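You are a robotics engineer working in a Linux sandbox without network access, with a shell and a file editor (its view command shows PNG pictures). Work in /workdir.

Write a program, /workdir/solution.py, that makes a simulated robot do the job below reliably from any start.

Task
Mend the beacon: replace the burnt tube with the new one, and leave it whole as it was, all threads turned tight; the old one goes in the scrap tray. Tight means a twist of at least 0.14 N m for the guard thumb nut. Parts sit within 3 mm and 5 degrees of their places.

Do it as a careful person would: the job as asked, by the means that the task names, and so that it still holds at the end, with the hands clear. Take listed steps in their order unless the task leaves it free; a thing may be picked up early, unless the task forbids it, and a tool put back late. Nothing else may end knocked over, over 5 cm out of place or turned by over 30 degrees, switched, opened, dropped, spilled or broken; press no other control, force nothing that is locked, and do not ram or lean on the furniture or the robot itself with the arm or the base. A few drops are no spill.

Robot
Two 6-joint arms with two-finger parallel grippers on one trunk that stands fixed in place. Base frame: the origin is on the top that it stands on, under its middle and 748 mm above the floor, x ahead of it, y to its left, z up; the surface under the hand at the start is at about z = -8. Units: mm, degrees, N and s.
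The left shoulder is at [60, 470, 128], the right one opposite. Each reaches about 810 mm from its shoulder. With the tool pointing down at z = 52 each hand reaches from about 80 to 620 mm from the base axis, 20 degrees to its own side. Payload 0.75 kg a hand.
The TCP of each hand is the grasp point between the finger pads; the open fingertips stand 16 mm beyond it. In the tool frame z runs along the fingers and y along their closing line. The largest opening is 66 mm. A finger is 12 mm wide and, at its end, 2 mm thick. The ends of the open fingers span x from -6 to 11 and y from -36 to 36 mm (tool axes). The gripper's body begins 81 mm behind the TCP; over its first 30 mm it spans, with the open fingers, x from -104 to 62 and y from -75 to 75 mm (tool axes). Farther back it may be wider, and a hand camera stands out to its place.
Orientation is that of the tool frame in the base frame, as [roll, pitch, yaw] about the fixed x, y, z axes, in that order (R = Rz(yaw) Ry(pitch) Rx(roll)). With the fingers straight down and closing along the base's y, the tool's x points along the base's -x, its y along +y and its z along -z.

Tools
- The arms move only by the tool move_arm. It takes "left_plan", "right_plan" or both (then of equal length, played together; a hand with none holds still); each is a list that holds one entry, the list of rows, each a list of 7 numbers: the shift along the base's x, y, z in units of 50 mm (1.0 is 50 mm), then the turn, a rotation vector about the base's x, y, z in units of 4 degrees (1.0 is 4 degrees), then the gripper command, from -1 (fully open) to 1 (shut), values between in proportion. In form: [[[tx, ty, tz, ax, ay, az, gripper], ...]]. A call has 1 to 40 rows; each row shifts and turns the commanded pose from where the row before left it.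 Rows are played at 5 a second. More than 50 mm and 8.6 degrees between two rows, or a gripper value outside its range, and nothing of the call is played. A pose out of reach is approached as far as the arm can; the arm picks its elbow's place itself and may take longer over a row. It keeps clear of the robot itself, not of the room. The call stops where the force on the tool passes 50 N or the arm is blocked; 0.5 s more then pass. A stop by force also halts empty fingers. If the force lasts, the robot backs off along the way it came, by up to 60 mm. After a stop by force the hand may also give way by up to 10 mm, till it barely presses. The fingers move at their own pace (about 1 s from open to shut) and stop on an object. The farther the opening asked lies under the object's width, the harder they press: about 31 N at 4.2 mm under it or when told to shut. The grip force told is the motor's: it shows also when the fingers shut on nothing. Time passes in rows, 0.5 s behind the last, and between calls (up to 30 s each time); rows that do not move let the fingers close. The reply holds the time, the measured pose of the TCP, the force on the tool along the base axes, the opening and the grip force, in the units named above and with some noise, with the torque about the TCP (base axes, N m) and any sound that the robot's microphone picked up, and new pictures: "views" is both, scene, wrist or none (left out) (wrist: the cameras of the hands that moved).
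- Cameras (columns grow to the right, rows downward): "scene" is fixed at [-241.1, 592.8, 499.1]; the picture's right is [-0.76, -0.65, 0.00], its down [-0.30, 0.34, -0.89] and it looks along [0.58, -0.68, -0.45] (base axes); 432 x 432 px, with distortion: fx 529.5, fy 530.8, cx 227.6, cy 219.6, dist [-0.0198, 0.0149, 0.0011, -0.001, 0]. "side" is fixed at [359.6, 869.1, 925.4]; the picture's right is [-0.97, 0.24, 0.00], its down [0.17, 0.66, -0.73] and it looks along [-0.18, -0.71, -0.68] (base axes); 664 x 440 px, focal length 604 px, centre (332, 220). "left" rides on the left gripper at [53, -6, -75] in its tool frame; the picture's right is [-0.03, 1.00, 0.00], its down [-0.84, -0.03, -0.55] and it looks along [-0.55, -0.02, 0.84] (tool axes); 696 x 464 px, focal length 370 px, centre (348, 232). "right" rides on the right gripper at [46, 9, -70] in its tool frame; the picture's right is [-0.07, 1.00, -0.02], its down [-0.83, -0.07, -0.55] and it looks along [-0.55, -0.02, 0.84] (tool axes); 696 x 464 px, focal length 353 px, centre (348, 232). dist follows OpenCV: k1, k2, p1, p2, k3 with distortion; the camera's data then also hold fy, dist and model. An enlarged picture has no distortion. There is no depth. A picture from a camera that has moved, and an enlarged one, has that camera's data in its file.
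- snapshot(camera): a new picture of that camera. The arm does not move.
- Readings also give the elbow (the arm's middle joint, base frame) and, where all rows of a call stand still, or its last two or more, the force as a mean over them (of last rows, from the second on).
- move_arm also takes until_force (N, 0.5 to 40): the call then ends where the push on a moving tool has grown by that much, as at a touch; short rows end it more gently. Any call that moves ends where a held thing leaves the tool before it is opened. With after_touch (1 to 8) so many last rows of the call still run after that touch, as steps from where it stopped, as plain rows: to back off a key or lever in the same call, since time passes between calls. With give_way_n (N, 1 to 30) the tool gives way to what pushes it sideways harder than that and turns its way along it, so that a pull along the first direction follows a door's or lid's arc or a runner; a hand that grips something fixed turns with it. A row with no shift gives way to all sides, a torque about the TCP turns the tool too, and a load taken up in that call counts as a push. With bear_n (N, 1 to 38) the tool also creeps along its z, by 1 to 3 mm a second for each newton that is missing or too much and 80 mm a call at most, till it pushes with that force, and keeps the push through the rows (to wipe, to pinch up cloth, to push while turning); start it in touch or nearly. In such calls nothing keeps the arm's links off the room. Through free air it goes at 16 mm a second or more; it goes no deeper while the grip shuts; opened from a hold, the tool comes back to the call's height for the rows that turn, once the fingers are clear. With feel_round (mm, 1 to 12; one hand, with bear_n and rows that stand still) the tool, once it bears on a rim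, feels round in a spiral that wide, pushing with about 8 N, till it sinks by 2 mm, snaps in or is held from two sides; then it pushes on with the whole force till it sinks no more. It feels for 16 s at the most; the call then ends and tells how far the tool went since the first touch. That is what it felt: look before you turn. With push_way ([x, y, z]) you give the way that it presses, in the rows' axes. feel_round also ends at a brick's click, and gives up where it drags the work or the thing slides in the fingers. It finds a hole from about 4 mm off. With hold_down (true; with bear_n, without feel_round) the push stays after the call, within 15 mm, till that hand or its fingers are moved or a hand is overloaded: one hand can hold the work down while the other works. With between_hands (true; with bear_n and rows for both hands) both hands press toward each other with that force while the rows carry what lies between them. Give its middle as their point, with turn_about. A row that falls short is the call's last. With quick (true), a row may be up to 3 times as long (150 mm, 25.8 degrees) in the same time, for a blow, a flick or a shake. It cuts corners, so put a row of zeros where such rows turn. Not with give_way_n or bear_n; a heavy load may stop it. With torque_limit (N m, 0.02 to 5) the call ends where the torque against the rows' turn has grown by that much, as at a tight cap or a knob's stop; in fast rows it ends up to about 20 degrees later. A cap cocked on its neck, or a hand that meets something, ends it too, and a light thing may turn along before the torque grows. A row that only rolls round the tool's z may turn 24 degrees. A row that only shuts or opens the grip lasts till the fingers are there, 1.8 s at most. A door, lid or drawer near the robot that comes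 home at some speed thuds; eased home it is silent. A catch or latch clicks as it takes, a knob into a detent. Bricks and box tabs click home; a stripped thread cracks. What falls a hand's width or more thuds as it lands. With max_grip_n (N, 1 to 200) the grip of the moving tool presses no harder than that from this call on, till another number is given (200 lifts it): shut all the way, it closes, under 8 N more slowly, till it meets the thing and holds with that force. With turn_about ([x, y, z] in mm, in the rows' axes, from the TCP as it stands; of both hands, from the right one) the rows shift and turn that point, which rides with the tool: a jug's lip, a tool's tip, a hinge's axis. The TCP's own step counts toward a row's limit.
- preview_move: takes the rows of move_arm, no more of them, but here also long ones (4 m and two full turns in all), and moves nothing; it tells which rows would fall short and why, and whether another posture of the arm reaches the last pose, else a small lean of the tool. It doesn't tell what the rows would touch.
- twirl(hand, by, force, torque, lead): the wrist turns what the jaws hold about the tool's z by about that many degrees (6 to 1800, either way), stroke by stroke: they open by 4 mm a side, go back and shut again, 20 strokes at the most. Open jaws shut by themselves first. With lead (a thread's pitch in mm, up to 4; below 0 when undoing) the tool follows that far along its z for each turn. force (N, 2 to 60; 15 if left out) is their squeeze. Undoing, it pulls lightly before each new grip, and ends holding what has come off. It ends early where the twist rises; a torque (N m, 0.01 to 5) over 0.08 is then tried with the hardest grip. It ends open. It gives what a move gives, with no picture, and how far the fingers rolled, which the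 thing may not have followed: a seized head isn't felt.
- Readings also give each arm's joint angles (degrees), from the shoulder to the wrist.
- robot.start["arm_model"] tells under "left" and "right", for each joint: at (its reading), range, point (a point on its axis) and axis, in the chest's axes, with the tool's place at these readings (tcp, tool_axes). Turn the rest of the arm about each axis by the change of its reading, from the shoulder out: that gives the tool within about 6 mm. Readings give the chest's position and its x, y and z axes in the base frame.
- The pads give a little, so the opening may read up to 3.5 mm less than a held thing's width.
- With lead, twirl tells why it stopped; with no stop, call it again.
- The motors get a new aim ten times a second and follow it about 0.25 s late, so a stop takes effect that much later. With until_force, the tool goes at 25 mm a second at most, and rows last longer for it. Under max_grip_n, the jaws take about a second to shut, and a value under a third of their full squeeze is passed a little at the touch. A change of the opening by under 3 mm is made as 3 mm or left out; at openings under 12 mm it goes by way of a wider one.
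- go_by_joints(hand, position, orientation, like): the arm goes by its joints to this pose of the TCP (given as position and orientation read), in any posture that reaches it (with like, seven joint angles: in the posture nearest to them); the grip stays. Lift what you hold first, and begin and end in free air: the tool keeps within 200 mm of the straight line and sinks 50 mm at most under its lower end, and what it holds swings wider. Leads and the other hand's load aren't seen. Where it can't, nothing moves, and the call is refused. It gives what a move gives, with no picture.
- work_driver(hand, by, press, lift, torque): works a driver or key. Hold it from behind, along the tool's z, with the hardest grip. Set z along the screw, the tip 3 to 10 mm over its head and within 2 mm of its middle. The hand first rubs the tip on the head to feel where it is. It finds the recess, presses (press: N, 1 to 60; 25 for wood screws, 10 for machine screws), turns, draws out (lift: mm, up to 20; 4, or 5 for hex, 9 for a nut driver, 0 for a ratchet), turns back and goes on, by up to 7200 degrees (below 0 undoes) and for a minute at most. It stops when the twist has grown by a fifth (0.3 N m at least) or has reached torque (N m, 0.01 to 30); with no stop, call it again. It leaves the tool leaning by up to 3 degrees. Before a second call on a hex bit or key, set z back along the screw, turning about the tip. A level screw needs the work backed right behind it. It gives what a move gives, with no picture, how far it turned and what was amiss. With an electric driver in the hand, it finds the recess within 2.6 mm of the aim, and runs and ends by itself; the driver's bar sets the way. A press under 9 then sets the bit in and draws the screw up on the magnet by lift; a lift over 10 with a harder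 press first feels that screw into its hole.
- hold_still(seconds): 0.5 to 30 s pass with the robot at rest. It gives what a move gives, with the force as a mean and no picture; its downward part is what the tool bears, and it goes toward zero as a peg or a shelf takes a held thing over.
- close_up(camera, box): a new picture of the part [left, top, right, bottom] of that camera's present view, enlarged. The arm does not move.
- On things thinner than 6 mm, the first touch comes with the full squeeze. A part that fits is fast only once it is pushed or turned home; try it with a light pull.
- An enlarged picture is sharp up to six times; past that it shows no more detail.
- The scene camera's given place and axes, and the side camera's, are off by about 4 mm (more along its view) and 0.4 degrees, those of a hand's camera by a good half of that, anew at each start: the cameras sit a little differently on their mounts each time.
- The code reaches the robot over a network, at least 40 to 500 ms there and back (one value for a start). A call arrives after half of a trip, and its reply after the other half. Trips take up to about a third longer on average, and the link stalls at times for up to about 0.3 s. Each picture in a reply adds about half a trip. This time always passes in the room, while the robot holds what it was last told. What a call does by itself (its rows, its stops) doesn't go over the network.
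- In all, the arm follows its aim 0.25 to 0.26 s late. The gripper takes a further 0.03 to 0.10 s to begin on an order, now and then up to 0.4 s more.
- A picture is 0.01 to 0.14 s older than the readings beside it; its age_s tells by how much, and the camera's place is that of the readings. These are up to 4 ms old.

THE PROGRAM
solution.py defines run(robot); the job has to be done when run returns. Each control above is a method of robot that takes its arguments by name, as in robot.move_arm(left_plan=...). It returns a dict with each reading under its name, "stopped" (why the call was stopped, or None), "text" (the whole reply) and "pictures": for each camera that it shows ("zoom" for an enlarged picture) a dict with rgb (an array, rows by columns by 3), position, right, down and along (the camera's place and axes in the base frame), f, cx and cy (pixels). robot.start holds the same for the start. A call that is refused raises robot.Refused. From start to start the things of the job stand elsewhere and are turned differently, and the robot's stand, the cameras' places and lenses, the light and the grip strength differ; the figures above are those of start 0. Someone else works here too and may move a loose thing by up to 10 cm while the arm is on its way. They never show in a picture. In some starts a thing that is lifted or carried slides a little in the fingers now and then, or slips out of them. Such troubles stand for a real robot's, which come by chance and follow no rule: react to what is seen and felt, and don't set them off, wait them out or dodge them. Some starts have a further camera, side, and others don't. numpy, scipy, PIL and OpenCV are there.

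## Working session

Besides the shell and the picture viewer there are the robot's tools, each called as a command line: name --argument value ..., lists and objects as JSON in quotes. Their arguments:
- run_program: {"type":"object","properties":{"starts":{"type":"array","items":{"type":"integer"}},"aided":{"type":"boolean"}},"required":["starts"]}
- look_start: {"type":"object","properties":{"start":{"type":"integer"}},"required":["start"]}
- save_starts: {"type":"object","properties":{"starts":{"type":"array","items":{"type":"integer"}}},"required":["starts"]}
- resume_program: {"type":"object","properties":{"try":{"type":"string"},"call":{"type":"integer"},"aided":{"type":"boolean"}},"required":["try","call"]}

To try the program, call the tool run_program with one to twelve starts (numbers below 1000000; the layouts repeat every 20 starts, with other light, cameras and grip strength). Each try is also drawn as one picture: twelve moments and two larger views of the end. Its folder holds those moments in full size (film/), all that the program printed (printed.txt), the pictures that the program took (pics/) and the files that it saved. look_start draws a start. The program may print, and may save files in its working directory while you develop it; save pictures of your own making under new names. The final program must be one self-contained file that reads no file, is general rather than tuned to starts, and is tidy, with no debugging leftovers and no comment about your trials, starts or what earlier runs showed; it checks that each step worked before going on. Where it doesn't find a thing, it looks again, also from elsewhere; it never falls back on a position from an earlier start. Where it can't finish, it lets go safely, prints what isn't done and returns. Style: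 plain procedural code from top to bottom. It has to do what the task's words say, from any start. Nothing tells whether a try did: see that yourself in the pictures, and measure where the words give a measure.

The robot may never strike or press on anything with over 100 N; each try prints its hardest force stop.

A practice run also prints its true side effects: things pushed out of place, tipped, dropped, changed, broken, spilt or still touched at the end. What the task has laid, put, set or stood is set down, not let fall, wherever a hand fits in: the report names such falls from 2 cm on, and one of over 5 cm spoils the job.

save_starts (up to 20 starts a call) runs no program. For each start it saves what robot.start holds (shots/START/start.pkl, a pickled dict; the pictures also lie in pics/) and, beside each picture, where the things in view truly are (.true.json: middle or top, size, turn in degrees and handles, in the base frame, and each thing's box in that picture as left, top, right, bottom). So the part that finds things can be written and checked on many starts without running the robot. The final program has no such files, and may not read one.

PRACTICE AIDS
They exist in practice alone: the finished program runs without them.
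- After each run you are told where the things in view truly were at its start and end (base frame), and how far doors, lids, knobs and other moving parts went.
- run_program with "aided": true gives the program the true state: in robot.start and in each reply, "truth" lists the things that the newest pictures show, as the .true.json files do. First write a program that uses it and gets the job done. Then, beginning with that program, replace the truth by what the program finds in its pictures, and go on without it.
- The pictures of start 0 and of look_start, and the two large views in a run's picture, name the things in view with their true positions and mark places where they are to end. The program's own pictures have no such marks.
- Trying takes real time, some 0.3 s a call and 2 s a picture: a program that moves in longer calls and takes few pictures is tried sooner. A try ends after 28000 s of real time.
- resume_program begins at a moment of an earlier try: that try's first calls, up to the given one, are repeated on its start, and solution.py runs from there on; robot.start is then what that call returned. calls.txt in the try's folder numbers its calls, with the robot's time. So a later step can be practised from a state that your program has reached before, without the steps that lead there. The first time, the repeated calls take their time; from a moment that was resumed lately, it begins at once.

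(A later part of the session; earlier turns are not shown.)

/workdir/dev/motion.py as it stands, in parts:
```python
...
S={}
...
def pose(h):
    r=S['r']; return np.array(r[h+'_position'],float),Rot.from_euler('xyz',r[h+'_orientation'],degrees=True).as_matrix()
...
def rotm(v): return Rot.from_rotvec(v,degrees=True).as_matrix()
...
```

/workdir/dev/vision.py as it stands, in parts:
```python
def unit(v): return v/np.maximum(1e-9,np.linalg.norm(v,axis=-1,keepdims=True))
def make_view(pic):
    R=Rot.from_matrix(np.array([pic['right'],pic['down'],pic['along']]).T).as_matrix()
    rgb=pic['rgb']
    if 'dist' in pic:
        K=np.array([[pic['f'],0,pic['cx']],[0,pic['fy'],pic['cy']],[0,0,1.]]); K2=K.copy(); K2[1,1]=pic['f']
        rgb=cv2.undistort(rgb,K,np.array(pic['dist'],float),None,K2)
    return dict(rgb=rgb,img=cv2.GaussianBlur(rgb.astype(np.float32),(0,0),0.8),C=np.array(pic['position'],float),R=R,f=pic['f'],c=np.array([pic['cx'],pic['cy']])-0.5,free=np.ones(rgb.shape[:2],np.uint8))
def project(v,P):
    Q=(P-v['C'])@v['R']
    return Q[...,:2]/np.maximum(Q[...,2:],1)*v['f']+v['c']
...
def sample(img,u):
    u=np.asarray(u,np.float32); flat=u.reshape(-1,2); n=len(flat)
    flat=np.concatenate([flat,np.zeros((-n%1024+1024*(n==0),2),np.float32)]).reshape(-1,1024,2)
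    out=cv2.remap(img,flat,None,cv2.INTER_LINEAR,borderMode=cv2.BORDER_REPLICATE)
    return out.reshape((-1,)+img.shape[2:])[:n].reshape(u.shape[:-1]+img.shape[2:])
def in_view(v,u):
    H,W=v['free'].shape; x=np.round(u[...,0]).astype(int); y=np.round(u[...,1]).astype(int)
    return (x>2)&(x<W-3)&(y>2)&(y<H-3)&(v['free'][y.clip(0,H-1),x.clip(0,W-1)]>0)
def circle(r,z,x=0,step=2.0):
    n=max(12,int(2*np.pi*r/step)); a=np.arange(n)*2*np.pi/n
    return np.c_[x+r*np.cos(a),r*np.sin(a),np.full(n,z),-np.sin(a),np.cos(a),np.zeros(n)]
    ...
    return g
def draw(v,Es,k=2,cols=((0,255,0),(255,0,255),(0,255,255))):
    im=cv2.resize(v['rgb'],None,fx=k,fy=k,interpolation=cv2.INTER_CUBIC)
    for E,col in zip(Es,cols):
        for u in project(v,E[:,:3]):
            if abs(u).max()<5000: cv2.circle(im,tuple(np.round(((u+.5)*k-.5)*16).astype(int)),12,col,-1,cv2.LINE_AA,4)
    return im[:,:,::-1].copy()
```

View /workdir/dev/t.png

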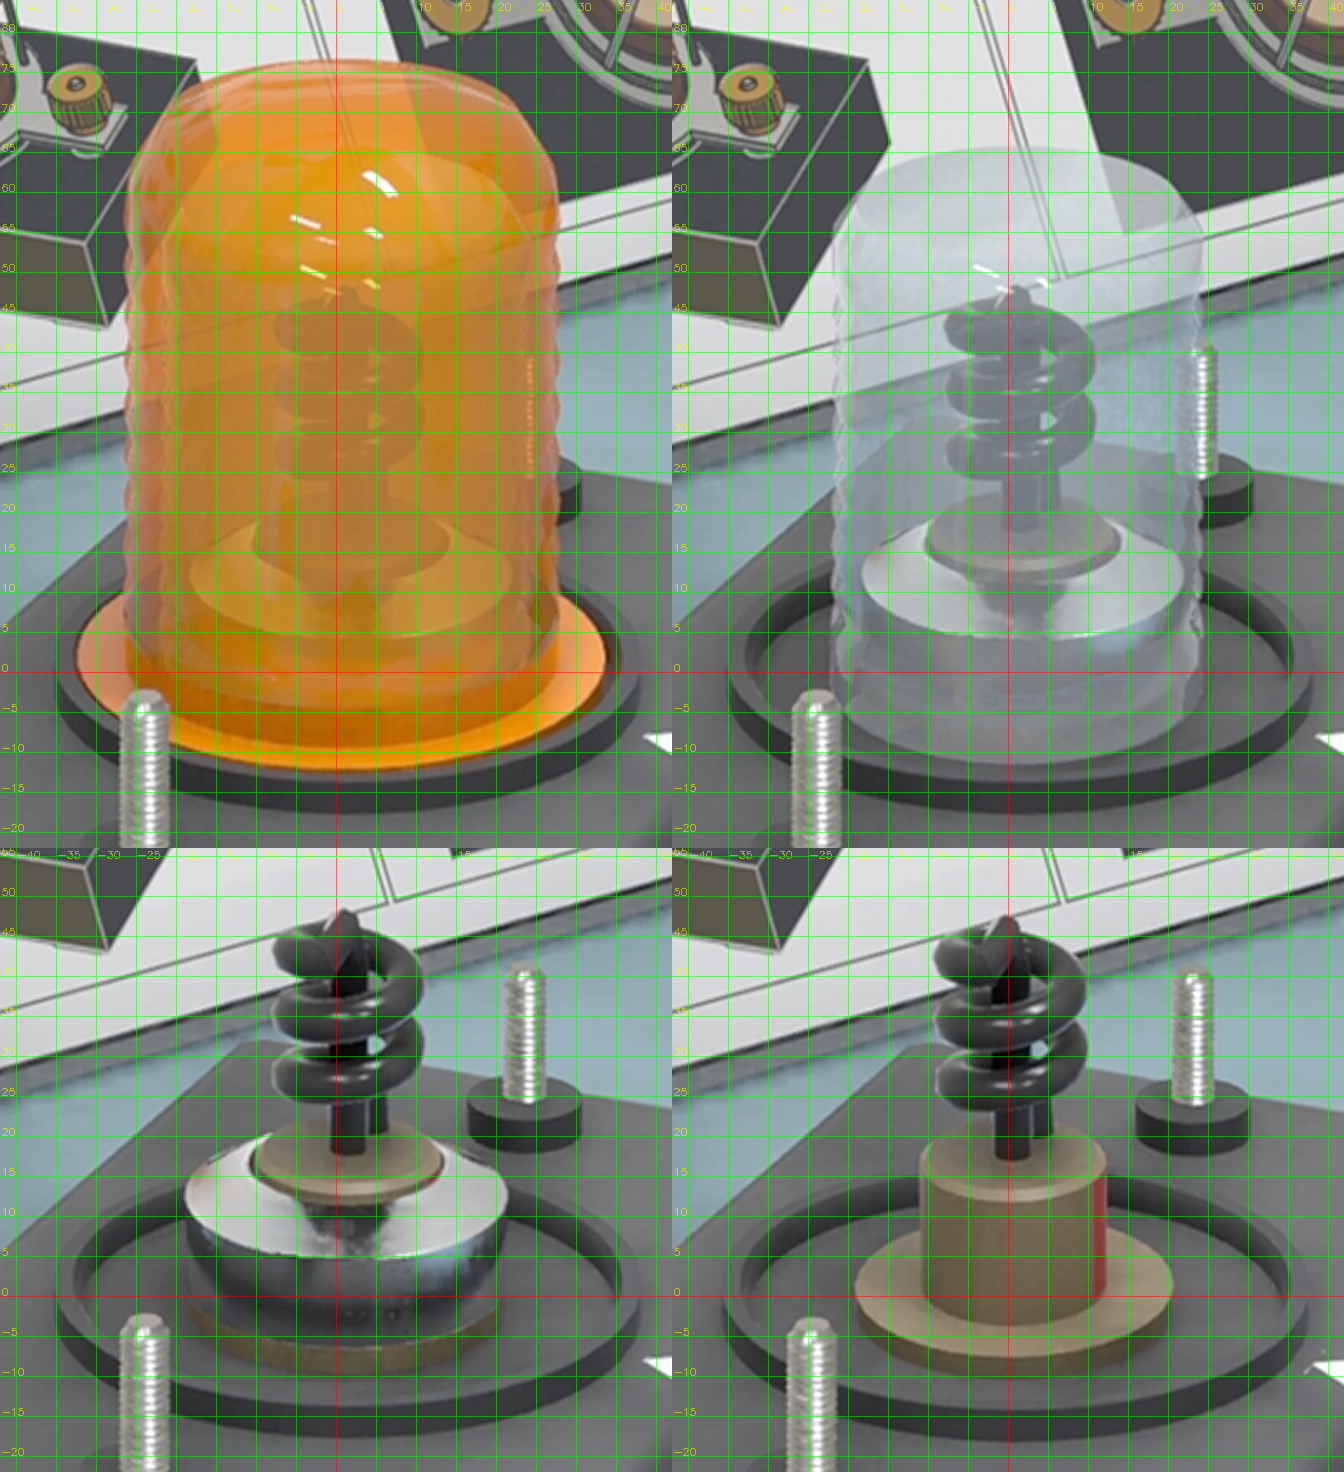

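resume_program --try "014_start16" --call 264 --aided true

```text
start 16: the program ran to its end; ended at 464 s after 37 calls; force stops 0; side effects: beacon burnt is still touched; picture: runs/015_start16/film.png
truly, at the start (base frame, mm): beacon base middle [218.0, 113.0, 24.0], turned -48.0 degrees; new tube middle [128.0, 241.0, 12.0], turned -72.0 degrees; amber dome middle [218.0, 113.0, 67.0], turned -48.0 degrees; wire guard middle [218.0, 113.0, 80.0], turned -48.0 degrees; guard thumb nut middle [179.0, 156.0, 45.0], turned -37.0 degrees; guard thumb nut middle [258.0, 70.0, 46.0], turned 98.0 degrees; scrap top [345.0, -169.0, 1.0], turned -81.0 degrees; leaflet middle [470.0, 123.0, 132.0], turned -76.0 degrees; scrap tray middle [345.0, -169.0, 14.0], turned -81.0 degrees; spare tube holder middle [234.0, 424.0, 6.0], turned -100.0 degrees; fuse bin middle [336.0, 659.0, 63.0], turned -128.0 degrees
truly, at the end (base frame, mm): beacon base middle [213.0, 128.0, 32.0], turned -47.0 degrees; new tube middle [128.0, 241.0, 12.0], turned -72.0 degrees; reflector ring middle [136.0, 29.0, 4.0], turned -44.0 degrees; clear inner lens middle [151.0, 320.0, 26.0], turned -48.0 degrees; amber dome middle [307.0, 205.0, 34.0], turned -46.0 degrees; wire guard middle [258.0, 291.0, 42.0], turned -47.0 degrees; guard thumb nut middle [106.0, 150.0, 3.0], turned 28.0 degrees; guard thumb nut middle [105.0, 101.0, 3.0], turned 66.0 degrees; burnt tube middle [213.0, 127.0, 58.0], turned -47.0 degrees; scrap top [345.0, -169.0, 1.0], turned -81.0 degrees; leaflet middle [470.0, 123.0, 132.0], turned -76.0 degrees; spare tube holder middle [234.0, 424.0, 6.0], turned -100.0 degrees; scrap tray middle [345.0, -169.0, 14.0], turned -81.0 degrees
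desc [-0.2  0.1 -0.9] None
15  443.4 [216.0, 112.8, 52.3] [-178.2, -0.1, -138.7] F [0.2, -1.0, 4.6] [0.09, 0.02, 0.05] w 21.2 32.4 
17  445.5 [216.0, 112.8, 52.3] [-178.2, -0.1, -138.7] F [0.5, -2.3, 0.2] [-0.16, -0.14, 0.06] w 21.2 33.2 
    beacon base [218.0, 117.0, 24.0] [156.0, 99.0, 55.0] -47.0 0 [-3.0, 52.0]
    burnt tube [218.0, 118.0, 50.0] [39.0, 39.0, 60.0] -47.0 1 [19.0, 81.0]
19  447.6 [214.3, 115.6, 52.4] [-179.0, 0.1, -138.7] F [0.7, -0.5, -1.2] [-0.18, 0.02, -0.09] w 21.2 33.2 
    beacon base [216.0, 120.0, 24.0] [156.0, 99.0, 55.0] -47.0 0 [-3.0, 52.0]
    burnt tube [216.0, 120.0, 50.0] [39.0, 39.0, 60.0] -47.0 1 [20.0, 80.0]
21  449.8 [214.1, 117.0, 52.4] [-179.4, 0.4, -138.7] F [0.5, 1.5, -4.1] [-0.11, -0.02, -0.02] w 21.2 32.6 
    beacon base [216.0, 122.0, 24.0] [156.0, 99.0, 55.0] -47.0 0 [-3.0, 52.0]
    burnt tube [216.0, 122.0, 50.0] [39.0, 39.0, 60.0] -47.0 0 [20.0, 80.0]
23  451.9 [213.1, 119.7, 52.5] [179.8, 0.6, -138.7] F [-0.8, 1.7, -8.0] [-0.07, -0.05, -0.03] w 21.2 33.5 
    beacon base [214.0, 125.0, 24.0] [156.0, 99.0, 55.0] -47.0 0 [-3.0, 52.0]
    burnt tube [214.0, 124.0, 50.0] [39.0, 39.0, 60.0] -47.0 1 [19.0, 81.0]
25  454.0 [212.3, 121.3, 52.7] [179.3, 0.8, -138.8] F [-1.1, 2.4, -9.1] [-0.13, 0.0, -0.05] w 21.2 33.4 
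    beacon base [213.0, 127.0, 24.0] [156.0, 99.0, 55.0] -47.0 0 [-3.0, 52.0]
    burnt tube [214.0, 126.0, 50.0] [39.0, 39.0, 60.0] -47.0 1 [19.0, 81.0]
27  456.2 [212.5, 121.2, 53.9] [179.1, 0.9, -138.8] F [0.4, 1.8, -9.2] [-0.11, -0.06, -0.07] w 21.2 33.0 
    beacon base [213.0, 127.0, 26.0] [156.0, 99.0, 55.0] -47.0 0 [-2.0, 54.0]
    burnt tube [214.0, 126.0, 51.0] [39.0, 39.0, 60.0] -47.0 2 [21.0, 82.0]
29  458.3 [212.4, 121.7, 54.8] [178.9, 1.0, -138.8] F [0.4, -0.2, -11.3] [-0.13, 0.01, -0.04] w 21.2 33.3 
    beacon base [213.0, 127.0, 27.0] [156.0, 99.0, 55.0] -47.0 1 [-2.0, 55.0]
    burnt tube [213.0, 126.0, 52.0] [39.0, 39.0, 60.0] -47.0 2 [21.0, 83.0]
31  460.4 [212.0, 122.0, 57.5] [178.7, 1.0, -138.8] F [0.7, 0.5, -10.9] [-0.1, -0.02, -0.09] w 21.2 33.0 
    beacon base [213.0, 128.0, 29.0] [156.0, 99.0, 55.0] -47.0 1 [0.0, 58.0]
    burnt tube [213.0, 127.0, 55.0] [39.0, 39.0, 60.0] -47.0 2 [24.0, 86.0]
33  462.6 [211.8, 122.0, 60.1] [178.7, 1.0, -138.8] F [0.4, 0.2, -11.2] [-0.09, -0.01, -0.04] w 21.2 32.8 
    beacon base [213.0, 128.0, 32.0] [156.0, 99.0, 55.0] -47.0 1 [3.0, 61.0]
    burnt tube [213.0, 127.0, 58.0] [39.0, 39.0, 60.0] -47.0 2 [27.0, 89.0]
```

```bash
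cd /workdir; head -14 runs/015_start16/printed.txt
```

```text
desc [-0.2  0.1 -0.9] None
15  443.4 [216.0, 112.8, 52.3] [-178.2, -0.1, -138.7] F [0.2, -1.0, 4.6] [0.09, 0.02, 0.05] w 21.2 32.4 
17  445.5 [216.0, 112.8, 52.3] [-178.2, -0.1, -138.7] F [0.5, -2.3, 0.2] [-0.16, -0.14, 0.06] w 21.2 33.2 
    beacon base [218.0, 117.0, 24.0] [156.0, 99.0, 55.0] -47.0 0 [-3.0, 52.0]
    burnt tube [218.0, 118.0, 50.0] [39.0, 39.0, 60.0] -47.0 1 [19.0, 81.0]
19  447.6 [214.3, 115.6, 52.4] [-179.0, 0.1, -138.7] F [0.7, -0.5, -1.2] [-0.18, 0.02, -0.09] w 21.2 33.2 
    beacon base [216.0, 120.0, 24.0] [156.0, 99.0, 55.0] -47.0 0 [-3.0, 52.0]
    burnt tube [216.0, 120.0, 50.0] [39.0, 39.0, 60.0] -47.0 1 [20.0, 80.0]
21  449.8 [214.1, 117.0, 52.4] [-179.4, 0.4, -138.7] F [0.5, 1.5, -4.1] [-0.11, -0.02, -0.02] w 21.2 32.6 
    beacon base [216.0, 122.0, 24.0] [156.0, 99.0, 55.0] -47.0 0 [-3.0, 52.0]
    burnt tube [216.0, 122.0, 50.0] [39.0, 39.0, 60.0] -47.0 0 [20.0, 80.0]
23  451.9 [213.1, 119.7, 52.5] [179.8, 0.6, -138.7] F [-0.8, 1.7, -8.0] [-0.07, -0.05, -0.03] w 21.2 33.5 
    beacon base [214.0, 125.0, 24.0] [156.0, 99.0, 55.0] -47.0 0 [-3.0, 52.0]
    burnt tube [214.0, 124.0, 50.0] [39.0, 39.0, 60.0] -47.0 1 [19.0, 81.0]
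```

```bash
cd /workdir
python3 - <<'E'
s=open('/workdir/dev/vision.py').read()
i=s.index('def circle'); j=s.index('def draw')
new='''
def circle(r,z,x=0,shade=0):
    n=int(np.clip(2*np.pi*r/1.5,12,64)); a=np.arange(n)*2*np.pi/n
    return np.c_[x+r*np.cos(a),r*np.sin(a),np.full(n,z),-np.sin(a),np.cos(a),np.zeros(n),np.full(n,shade)]
def outline(corners,step=1.5,shade=0):
    P=np.array(corners,float); P=np.vstack([P,P[:1]]); D=np.diff(P,axis=0); cum=np.r_[0,np.cumsum(np.linalg.norm(D,axis=1))]
    t=np.arange(step/2,cum[-1],step); i=np.searchsorted(cum,t)-1; T=unit(D[i])
    return np.c_[P[i]+T*(t-cum[i])[:,None],T,np.full(len(t),shade)]
def solid(points,shade=0,step=1.5,seen=True,opaque=True):
    points=np.array(points,float)
    return dict(points=points,planes=np.unique(ConvexHull(points).equations.round(3),axis=0),shade=shade,step=step,seen=seen,opaque=opaque)
def turned(profile,x=0,y=0,**k):
    a=np.radians(np.arange(0,360,10))
    return solid(np.vstack([np.c_[x+r*np.cos(a),y+r*np.sin(a),0*a+z] for r,z in profile]),**k)
def slab(L,W,H,r):
    ball=unit(np.array([[np.cos(a)*np.cos(b),np.sin(a)*np.cos(b),np.sin(b)] for a in np.radians([1,30,60,89]) for b in np.radians([1,22,45,67,89])]))*r
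    return solid(np.vstack([(ball+[L-r,W-r,H/2-r])*[i,j,k]-[0,0,H/2] for i in(1,-1) for j in(1,-1) for k in(1,-1)]),step=2.5)
GEO=dict(L=79.4,W=50.4,H=31,r=4,sr=2.9,st=1.8,sz=23,br=7.7,bz=5,ri=34.2,ro=36.6,rz=3.4,ay0=39.5,ay1=45.5,ax=3.5,
 fr=19.9,fz=3.1,tr=11.6,tz=18.6,gb=19.6,gr=20.1,gz=11.4,gi=12.3,gt=14.6,lr=23.1,lz=55,lt=19.5,lh=59.5,df=33.1,dz=4,dr=27.1,d1=60,d2r=22.5,d2=68,d3r=8,d3=73,
 nr=10.3,nz=4,nh=13.5,ni=3.1,go=38.7,gn=28.5,gh=3.2,tw=9.3,tl=71.5,hr=3.4,kr=11.4,k0=74,k1=91.5)
def make_shapes(g):
    g=type('g',(),g); tab=np.sqrt(g.go**2-g.tw**2)
    rim=circle(g.go,g.gh); tabs=outline([[g.tl,g.tw,g.gh],[-g.tl,g.tw,g.gh],[-g.tl,-g.tw,g.gh],[g.tl,-g.tw,g.gh]],2)
    return {
    'base':([slab(g.L,g.W,g.H,g.r)]+[turned([(g.sr,g.bz),(g.sr,g.sz-1.3),(g.st,g.sz)],x,shade=1) for x in(60,-60)]+[turned([(g.br,0),(g.br,g.bz)],x,shade=-1) for x in(60,-60)],
        [circle(g.ri,g.rz,shade=-1),outline([[0,-g.ay0,0],[-g.ax,-g.ay1,0],[g.ax,-g.ay1,0]],1,shade=1)]),
    'tube':([turned([(g.fr,0),(g.fr,g.fz)]),turned([(g.tr,g.fz),(g.tr,g.tz-.8),(g.tr-.8,g.tz)]),turned([(5,19),(9.5,26),(9.5,47),(3,50)],seen=False)],[circle(g.tr-.4,g.tz-.4)]),
    'ring':([turned([(g.gb,0),(g.gr,g.gz),(g.gi,g.gt)])],[circle(g.gr,g.gz),circle(g.gi,g.gt)]),
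    'lens':([turned([(g.lr-.4,0),(g.lr,5),(g.lr,g.lz),(g.lt,g.lh)])],[]),
    'dome':([turned([(g.df,g.dz-.1),(g.df,g.dz)]),turned([(g.dr,g.dz),(g.dr,g.d1),(g.d2r,g.d2),(g.d3r,g.d3)])],[]),
    'guard':([turned([(g.kr,g.k0),(g.kr,g.k1-1),(g.kr-1,g.k1)])],[rim[abs(rim[:,1])>g.tw],tabs[abs(tabs[:,0])>tab],circle(g.gn,g.gh),circle(g.hr,g.gh,60),circle(g.hr,g.gh,-60)]),
    'nut':([turned([(g.nr,g.nz),(g.nr,g.nh)],step=1)],[circle(g.nr,g.nh),circle(g.ni,g.nh,shade=-1)]),
    }
SHAPES=make_shapes(GEO)
FING=np.array([-1,9,1.5,-20.5,19,4,21.,0])
def finger_solids(width,F=None):
    a,b,t,a2,b2,i2,o2,w0=FING if F is None else F
    tip=[[x,y,16] for x in(a,b) for y in(0,t)]; mid=[[x,y,-30] for x in(a2,b2) for y in(i2,o2)]; root=[[x,y,z] for x in(-29,29) for y in(5,28) for z in(-40,-60)]
    return [solid((np.array(P)+[0,width/2+w0,0])*[1,side,1],shade=-1,seen=seen) for side in(1,-1) for P,seen in((tip+mid,True),(mid+root,False))]
def thing(kind,p,R=np.eye(3)): return dict(kind=kind,p=np.array(p,float),R=R,shape=SHAPES[kind])
def size(t): return t.get('size',S['scale'])
def to_local(t,P): return (P-t['p'])@t['R']/size(t)
def to_world(t,P): return t['p']+np.asarray(P)@t['R'].T*size(t)
def behind(solids,P,C,grow):
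    hid=np.zeros(len(P),bool)
    for so in solids:
        N=so['planes']; a=P@N[:,:3].T+N[:,3]-grow; b=N[:,:3]@C+N[:,3]-grow
        t=a/np.where(abs(a-b)<1e-9,1e-9,a-b)
        hid|=(np.where(a>b,t,0).max(1).clip(0)<np.where(a<=b,t,1).min(1).clip(None,1))
    return hid
def edges(v,t,others=()):
    solids,creases=t['shape']; C=to_local(t,v['C']); out=list(creases)
    for so in solids:
        if so['seen']:
            w=unit(so['points'].mean(0)-C); a=unit(np.cross(w,[.6,.1,.2])); Q=(so['points']-C)@np.array([a,np.cross(w,a),w]).T
            hull=cv2.convexHull((Q[:,:2]/np.maximum(Q[:,2:],1)*1000).astype(np.float32),clockwise=True,returnPoints=False)[:,0]
            out.append(outline(so['points'][hull],so['step'],so['shade']))
    E=np.vstack(out); E=E[~behind(solids,E[:,:3],C,-.3)]
    E=np.c_[to_world(t,E[:,:3]),E[:,3:6]@t['R'].T,E[:,6]]
    for o in others:
        E=E[~behind(o['shape'][0],to_local(o,E[:,:3]),to_local(o,v['C']),.7)]
    return E
def edge_pixels(v,E):
    u=project(v,E[...,:3]); t=unit(project(v,E[...,:3]+.2*E[...,3:6])-u)
    return u,np.stack([-t[...,1],t[...,0]],-1)
def match_edges(v,E,reach):
    u,n=edge_pixels(v,E); keep=in_view(v,u); E,u,n=E[keep],u[keep],n[keep]
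    s=np.arange(-reach-1.5,reach+1.6,.5); t=np.stack([n[:,1],-n[:,0]],-1)
    prof=sum(sample(v['img'],u[:,None]+k*t[:,None]+s[None,:,None]*n[:,None]) for k in(-1.5,0,1.5))/3
    step=prof[:,2:]-prof[:,:-2]; g=np.linalg.norm(step,axis=-1); s=s[1:-1]
    peak=(g[:,1:-1]>=g[:,:-2])&(g[:,1:-1]>g[:,2:])&(step[:,1:-1].sum(-1)*E[:,6:]<=0)
    val=peak*np.sqrt(np.clip(g[:,1:-1]-3,0,40))*np.exp(-(s[1:-1]/reach)**2)
    j=val.argmax(1)+1; i=np.arange(len(u)); a,b,c=g[i,j-1],g[i,j],g[i,j+1]; found=val[i,j-1]>0
    d=s[j]+.25*(a-c)/np.minimum(a-2*b+c,-1e-6)*found
    return E[:,:3],u,n,d,np.clip((b-3)/6,0,1)*found
def robust_step(J,d,w,spread,x,sigma):
    dx=0*x
    for _ in range(4):
        k=w/(1+((d-J@dx)/spread)**2)**2/spread**2*.3
        dx=np.linalg.solve(J.T@(J*k[:,None])+np.diag(1/sigma**2),J.T@(k*d)-x/sigma**2)
    return dx
def moved(t,x,pivot=None):
    pivot=t['p'] if pivot is None else pivot; Q=rotm(x[3:6])
    return dict(t,p=pivot+Q@(t['p']-pivot)+x[:3],R=Q@t['R'])
def fit(views,t,sigma,others=(),pivot=None,x=np.zeros(6),reaches=(6,4,3,2,2)):
    sigma=np.maximum(np.array(sigma,float),1e-3); pivot=t['p'] if pivot is None else pivot; x=np.array(x,float)
    for reach in reaches:
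        now=moved(t,x,pivot); J,D,W=[],[],[]
        for v in views:
            P,u,n,d,w=match_edges(v,edges(v,now,[*others,*v.get('fingers',[])]),reach)
            Q=(P-v['C'])@v['R']; g=(np.c_[n,-(n*Q[:,:2]).sum(1)/Q[:,2]]*v['f']/Q[:,2:])@v['R'].T
            J.append(np.c_[g,np.radians(np.cross(P-pivot-x[:3],g))]); D.append(d); W.append(w)
        J,D,W=np.vstack(J),np.concatenate(D),np.concatenate(W)
        dx=robust_step(J,D,W,reach/2,x,sigma); x+=dx
    return dict(moved(t,x,pivot),match=(W*(abs(D-J@dx)<1)).sum()/max(len(W),40),x=x,count=len(W))
def edge_field(v):
    if 'field' not in v:
        gx,gy=cv2.Sobel(v['img'],-1,1,0)/8,cv2.Sobel(v['img'],-1,0,1)/8
        xx,xy,yy=(gx*gx).sum(2),(gx*gy).sum(2),(gy*gy).sum(2)
        v['field']=cv2.GaussianBlur(np.dstack([xx-yy,2*xy])/(xx+yy+30)[...,None],(0,0),1.5)
    return v['field']
def search(v,t,span,sigma,turns=((0,0,0),),others=(),pivot=None,tries=4):
    pivot=t['p'] if pivot is None else pivot
    step=3*np.linalg.norm(t['p']-v['C'])/v['f']; found=[]
    shifts=np.stack(np.meshgrid(*[np.arange(-int(a/step),int(a/step)+1)*step for a in span]),-1).reshape(-1,3)
    for turn in turns:
        E=edges(v,moved(t,np.r_[0,0,0,turn],pivot),others); E=E[::max(1,len(E)//90)]
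        n=edge_pixels(v,E)[1]; u=project(v,E[None,:,:3]+shifts[:,None])
        score=((sample(edge_field(v),u)*np.c_[n[:,0]**2-n[:,1]**2,2*n[:,0]*n[:,1]]).sum(-1)*in_view(v,u)).sum(1)/max(len(E),1)
        for _ in range(tries):
            i=score.argmax(); found.append((score[i],np.r_[shifts[i],turn])); score[np.linalg.norm(shifts-shifts[i],axis=1)<2.5*step]=-1
    found.sort(key=lambda f:-f[0])
    return max((fit([v],t,sigma,others,pivot,x) for sc,x in found[:tries] if sc>=min(found[0][0],.7*found[0][0])),key=lambda t:t['match'])
def together(base,parts):
    solids,creases=[list(a) for a in base['shape']]
    for kind,at in parts:
        at=np.array(at,float)
        solids+=[dict(so,points=so['points']+at,planes=np.c_[so['planes'][:,:3],so['planes'][:,3]-so['planes'][:,:3]@at]) for so in SHAPES[kind][0]]
        creases+=[c+np.r_[at,0,0,0,0] for c in SHAPES[kind][1]]
    return dict(base,shape=(solids,creases))
def fingers(p,R,width): return dict(p=p,R=R,size=1,shape=(finger_solids(width),[]))
'''
s='from scipy.spatial import ConvexHull\n'+s[:i]+new+s[j:]
s=s.replace("return (x>2)&(x<W-3)&(y>2)&(y<H-3)&(v['free'][y.clip(0,H-1),x.clip(0,W-1)]>0)","return (x>2)&(x<W-3)&(y>2)&(y<H-3)").replace("H,W=v['free'].shape; x=np.round(u[...,0]).astype(int); y=np.round(u[...,1]).astype(int)","H,W=v['rgb'].shape[:2]; x,y=u[...,0],u[...,1]").replace(",free=np.ones(rgb.shape[:2],np.uint8)","")
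s=s.replace("cols=((0,255,0),(255,0,255),(0,255,255))","cols=((0,255,0),(255,0,255),(0,255,255))*4")
open('/workdir/dev/vision.py','w').write(s)
E
cat > dev/fing.py <<'E'
for f in 'motion vision'.split(): exec(open(f'dev/{f}.py').read())
np.set_printoptions(precision=2); S['scale']=1
V=[]
def add(r,pic,h,key):
    S['r']=r; p,R=pose(h); v=make_view(pic); v['C']=R.T@(v['C']-p); v['R']=R.T@v['R']; v['w']=r[h+'_width']; v['key']=key; V.append(v)
for s in range(21):
    d=pickle.load(open(f'shots/{s}/start.pkl','rb'))
    for h in('left','right'): add(d,d['pictures'][h],h,(s,h))
for run,st,sl in (('005',16,slice(0,4)),('010',16,slice(0,1)),('008',2,slice(0,4)),('008',16,slice(0,4))):
    for l in [l for l in pickle.load(open(f'runs/{run}_start{st}/log.pkl','rb')) if 'left' in l[3] and 'rgb' in l[3]['left']][sl]: add(l[2],l[3]['left'],'left',(st,'left'))
def ft(v,F,x=np.zeros(3)): return dict(p=np.array(x,float),R=np.eye(3),size=1,shape=(finger_solids(v['w'],F),[]))
F=FING.copy()
X=[fit([v],ft(v,F),[3,3,3,0,0,0],reaches=(14,10,6,4,3,2))['p'] for v in V]
def lines(F,w):
    a,b,t,a2,b2,i2,o2,w0=F; out=[]
    for sd in(1,-1):
        for p,q,n in (([b,t,16],[b2,o2,-30],30),([a,0,16],[b,0,16],10),([a,0,16],[a2,i2,-30],30)):
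            p=(np.array(p)+[0,w/2+w0,0])*[1,sd,1]; q=(np.array(q)+[0,w/2+w0,0])*[1,sd,1]; tt=np.linspace(.08,.85,n)[:,None]
            out.append(np.c_[p+(q-p)*tt,np.tile(unit(q-p),(n,1)),np.zeros(n)])
    return np.vstack(out)
N=len(V); x=np.r_[np.ravel(X),np.zeros(8),np.zeros(3*N)]; sig=np.r_[[2.2]*(3*N),[2,2,.3,2,2,1,2,1],[.25]*(3*N)]
def pts(x,i):
    E=lines(FING+x[3*N:3*N+8],V[i]['w']); C=V[i]['C']; E[:,:3]=(E[:,:3]+x[3*i:3*i+3]-C)@rotm(x[3*N+8+3*i:][:3]).T+C; return E
for reach in (10,8,5,3,2,2):
    J=[];D=[];W=[]
    for i,v in enumerate(V):
        E=pts(x,i); k=in_view(v,project(v,E[:,:3])); P,u,n,d,w=match_edges(v,E[k],reach); j=np.zeros((len(d),len(x)))
        for c in [*range(3*i,3*i+3),*range(3*N,3*N+8),*range(3*N+8+3*i,3*N+11+3*i)]:
            y=x.copy(); y[c]+=.01; j[:,c]=((project(v,pts(y,i)[k,:3])-u)*n).sum(1)/.01
        J.append(j);D.append(d);W.append(w)
    J,D,W=np.vstack(J),np.concatenate(D),np.concatenate(W); x+=robust_step(J,D,W,reach/3,x,sig)
    print(FING+x[3*N:3*N+8],np.median(abs(D)))
X=-x[:3*N].reshape(-1,3); print(X[:42].mean(0),X[:42].std(0),x[3*N+8:].reshape(-1,3).std(0))
for v,a,b in zip(V,X,-x[3*N+8:].reshape(-1,3)):
    if v['key'] in((16,'left'),(2,'left')): print(v['key'],v['w'],v['C'],a,v['R'].T@b)
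E
python3 dev/fing.py
```

```text
[ -1.94   8.15   1.51 -17.84  17.48   4.31  21.33   0.28] 1.1122965440154076
[ -1.94   8.17   1.52 -17.85  17.41   4.22  21.51   0.25] 0.292181171476841
[ -1.93   8.16   1.55 -17.81  17.39   4.22  21.59   0.24] 0.17832164466381073
[ -1.93   8.14   1.61 -17.78  17.43   4.2   21.45   0.24] 0.12100917473435402
[ -1.93   8.11   1.67 -17.76  17.48   4.19  21.29   0.25] 0.08891931548714638
[ -1.93   8.12   1.66 -17.76  17.48   4.19  21.3    0.25] 0.07512898370623589
[-0.1   0.77  0.08] [1.35 1.73 2.91] [0.13 0.08 0.12]
(2, 'left') 66.0 [ 53.54  -7.14 -74.51] [-0.05 -3.01 -0.24] [-0.08 -0.12 -0.1 ]
(16, 'left') 65.9 [ 45.69  -2.08 -73.64] [1.07 1.49 1.54] [0.04 0.12 0.2 ]
(16, 'left') 29.9 [ 45.7   -1.73 -73.43] [1.17 1.12 0.57] [0.05 0.13 0.09]
(2, 'left') 66.0 [ 53.6   -7.22 -74.53] [-0.09 -2.98 -0.19] [-0.08 -0.1  -0.11]
(2, 'left') 66.0 [ 53.88  -7.39 -74.63] [-0.36 -2.71 -0.21] [-0.06 -0.12 -0.1 ]
(2, 'left') 66.0 [ 53.77  -7.04 -74.42] [-0.29 -3.13 -0.32] [-0.1  -0.1  -0.11]
(2, 'left') 66.0 [ 53.75  -7.23 -74.5 ] [-0.16 -2.83 -0.4 ] [-0.06 -0.11 -0.09]
(16, 'left') 65.9 [ 45.84  -2.19 -73.65] [0.86 1.61 1.46] [0.02 0.19 0.16]
(16, 'left') 65.9 [ 45.23  -2.37 -72.95] [1.54 1.66 0.79] [-0.04  0.08  0.14]
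(16, 'left') 65.9 [ 45.62  -2.31 -73.82] [1.12 1.85 1.69] [-0.03  0.16  0.28]
(16, 'left') 65.9 [ 45.54  -1.79 -73.56] [1.18 1.24 1.41] [-0.05  0.12  0.22]
```

```bash
cd /workdir; ls; ls dev runs; cat dev/motion.py
```

```text
dev
pics
runs
shots
solution.py
start0
dev:
a.py
ex16.py
fing.py
kin.py
lib0.py
m0.png
m1.png
mont.py
motion.py
rect.py
sfm.py
sfm16.pkl
sfm2.pkl
stiff.py
t.png
tile.py
vision.py

runs:
001_start0
004_start16
005_start16
006_start16
007_start16
007_start5
008_start16
008_start2
009_start16
010_start16
011_start16
012_start16
013_start16
014_start16
015_start16
import numpy as np, cv2, pickle
from scipy.spatial.transform import Rotation as Rot
np.set_printoptions(precision=1,suppress=True,linewidth=200)
S={}
LOG=[]
JI=[0,1,3,4,5,6]
PLAY=np.array([.25,.45,.35,.1,.1,.2])
def init(robot):
    S['robot']=robot; S['r']=robot.start; S['model']=robot.start.get('arm_model')
    S['grip']={h:(1.0 if robot.start[h+'_grasp_force']>2 else max(-1,1-robot.start[h+'_width']/33)) for h in('left','right')}
    S['play']={h:np.zeros(6) for h in('left','right')}
def pose(h):
    r=S['r']; return np.array(r[h+'_position'],float),Rot.from_euler('xyz',r[h+'_orientation'],degrees=True).as_matrix()
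def down(yaw,pitch=0): return Rot.from_euler('xyz',[180,-pitch,yaw],degrees=True).as_matrix()
def rotvec(R): return Rot.from_matrix(R).as_rotvec(degrees=True)
def rotm(v): return Rot.from_rotvec(v,degrees=True).as_matrix()
def call(name,**k):
    r=getattr(S['robot'],name)(**k)
    S['r']={**S['r'],**r}
    LOG.append((name,k,{a:b for a,b in S['r'].items() if a!='pictures'},r.get('pictures',{})))
    return r
def show(h,tag=''):
    r=S['r']; print(len(LOG),tag,r['t'],r[h+'_position'],r[h+'_orientation'],'F',r[h+'_ft_force'],r[h+'_ft_torque'],'w',r[h+'_width'],r[h+'_grasp_force'],r['stopped'] or '')
def truth(name,r=None):
    return [t for t in (r or S['r'])['truth'] if t['name']==name]
def save(): pickle.dump(LOG,open('log.pkl','wb'))
def fk(h,q,jac=False):
    m=S['model'][h]; R=np.eye(3); p=np.zeros(3); ax=[]; pt=[]
    for k,j in enumerate(JI):
        a=np.array(m['axis'][j]); a=a/np.linalg.norm(a); o=np.array(m['point'][j])+[0,0,128]
        ax.append(R@a); pt.append(R@o+p)
        Q=cv2.Rodrigues(a*np.radians(q[k]-m['at'][j]))[0]
        p=p+R@(o-Q@o); R=R@Q
    tp=R@(np.array(m['tcp'])+[0,0,128])+p; tR=R@Rot.from_matrix(np.array(m['tool_axes']).T).as_matrix()
    if not jac: return tp,tR
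    return tp,tR,np.array([np.r_[np.cross(a,tp-o)*np.pi/180,a] for a,o in zip(ax,pt)]).T
def ik(h,p,R,q):
    q=np.array(q,float)
    for i in range(60):
        a,B,J=fk(h,q,True); e=np.r_[p-a,rotvec(R@B.T)]
        d=np.linalg.solve(J.T@J+1e-4*np.eye(6),J.T@e); q+=d*min(1,15/max(1e-9,abs(d).max()))
        if abs(d).max()<1e-4: break
    return q
def joints(h): return ik(h,*pose(h),np.array(S['r'][h+'_joint angles'])[JI])
def play_rows(h,rows,**k):
    rows=[[float(x) for x in r] for r in rows]
    for i in range(0,len(rows),40):
        r=call('move_arm',**{h+'_plan':[rows[i:i+40]]},**k)
        if r['stopped']: break
    return r
def grip(h,w,still=0,**k):
    S['grip'][h]=1-w/33
    return play_rows(h,[[0]*6+[S['grip'][h]]]*(1+still),**k)
def goto(h,p,R,step=30,**k):
    p=np.array(p,float); q0=joints(h); q1=ik(h,p,R,q0); q1[5]=(q1[5]+180)%360-180
    p0,R0=fk(h,q0); e=q1-q0
    b=S['play'][h]
    kick=np.where(abs(e)>[.03,.05,.05,.06,.06,.2],np.sign(e)*np.maximum(0,PLAY-b*np.sign(e)),0)
    n=int(max(1,np.ceil(np.linalg.norm(p-p0)/step),np.ceil(abs(e).max()/7)))
    while True:
        rows=[]; a,A=p0,R0
        for i in range(1,n+1):
            q=q0+e*i/n; pk,B=fk(h,q+kick); c=p0+(p-p0)*i/n+pk-fk(h,q)[0]
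            rows.append([*((c-a)/50),*(rotvec(B@A.T)/4),S['grip'][h]]); a,A=c,B
        if np.linalg.norm(np.array(rows)[:,3:6],axis=1).max()<2.1: break
        n+=1
    r=play_rows(h,rows,**k)
    S['play'][h]=np.clip(b+kick+q1-joints(h),-1.5*PLAY,1.5*PLAY)
    S['play'][h]=np.where(abs(e)>2,np.sign(e)*PLAY,S['play'][h])
    return r
def servo(h,p,R,tol=0.4,ztol=1,n=8):
    for i in range(n):
        goto(h,p,R); a,A=pose(h)
        if np.linalg.norm((a-p)[:2])<tol and abs(a[2]-p[2])<ztol and np.linalg.norm(rotvec(R@A.T))<0.5: break
    return i+1,a-p,rotvec(A@R.T)
def snap(c): return call('snapshot',camera=c)['pictures'][c]
def zoom(c,box): return call('close_up',camera=c,box=[int(x) for x in box])['pictures']['zoom']
```

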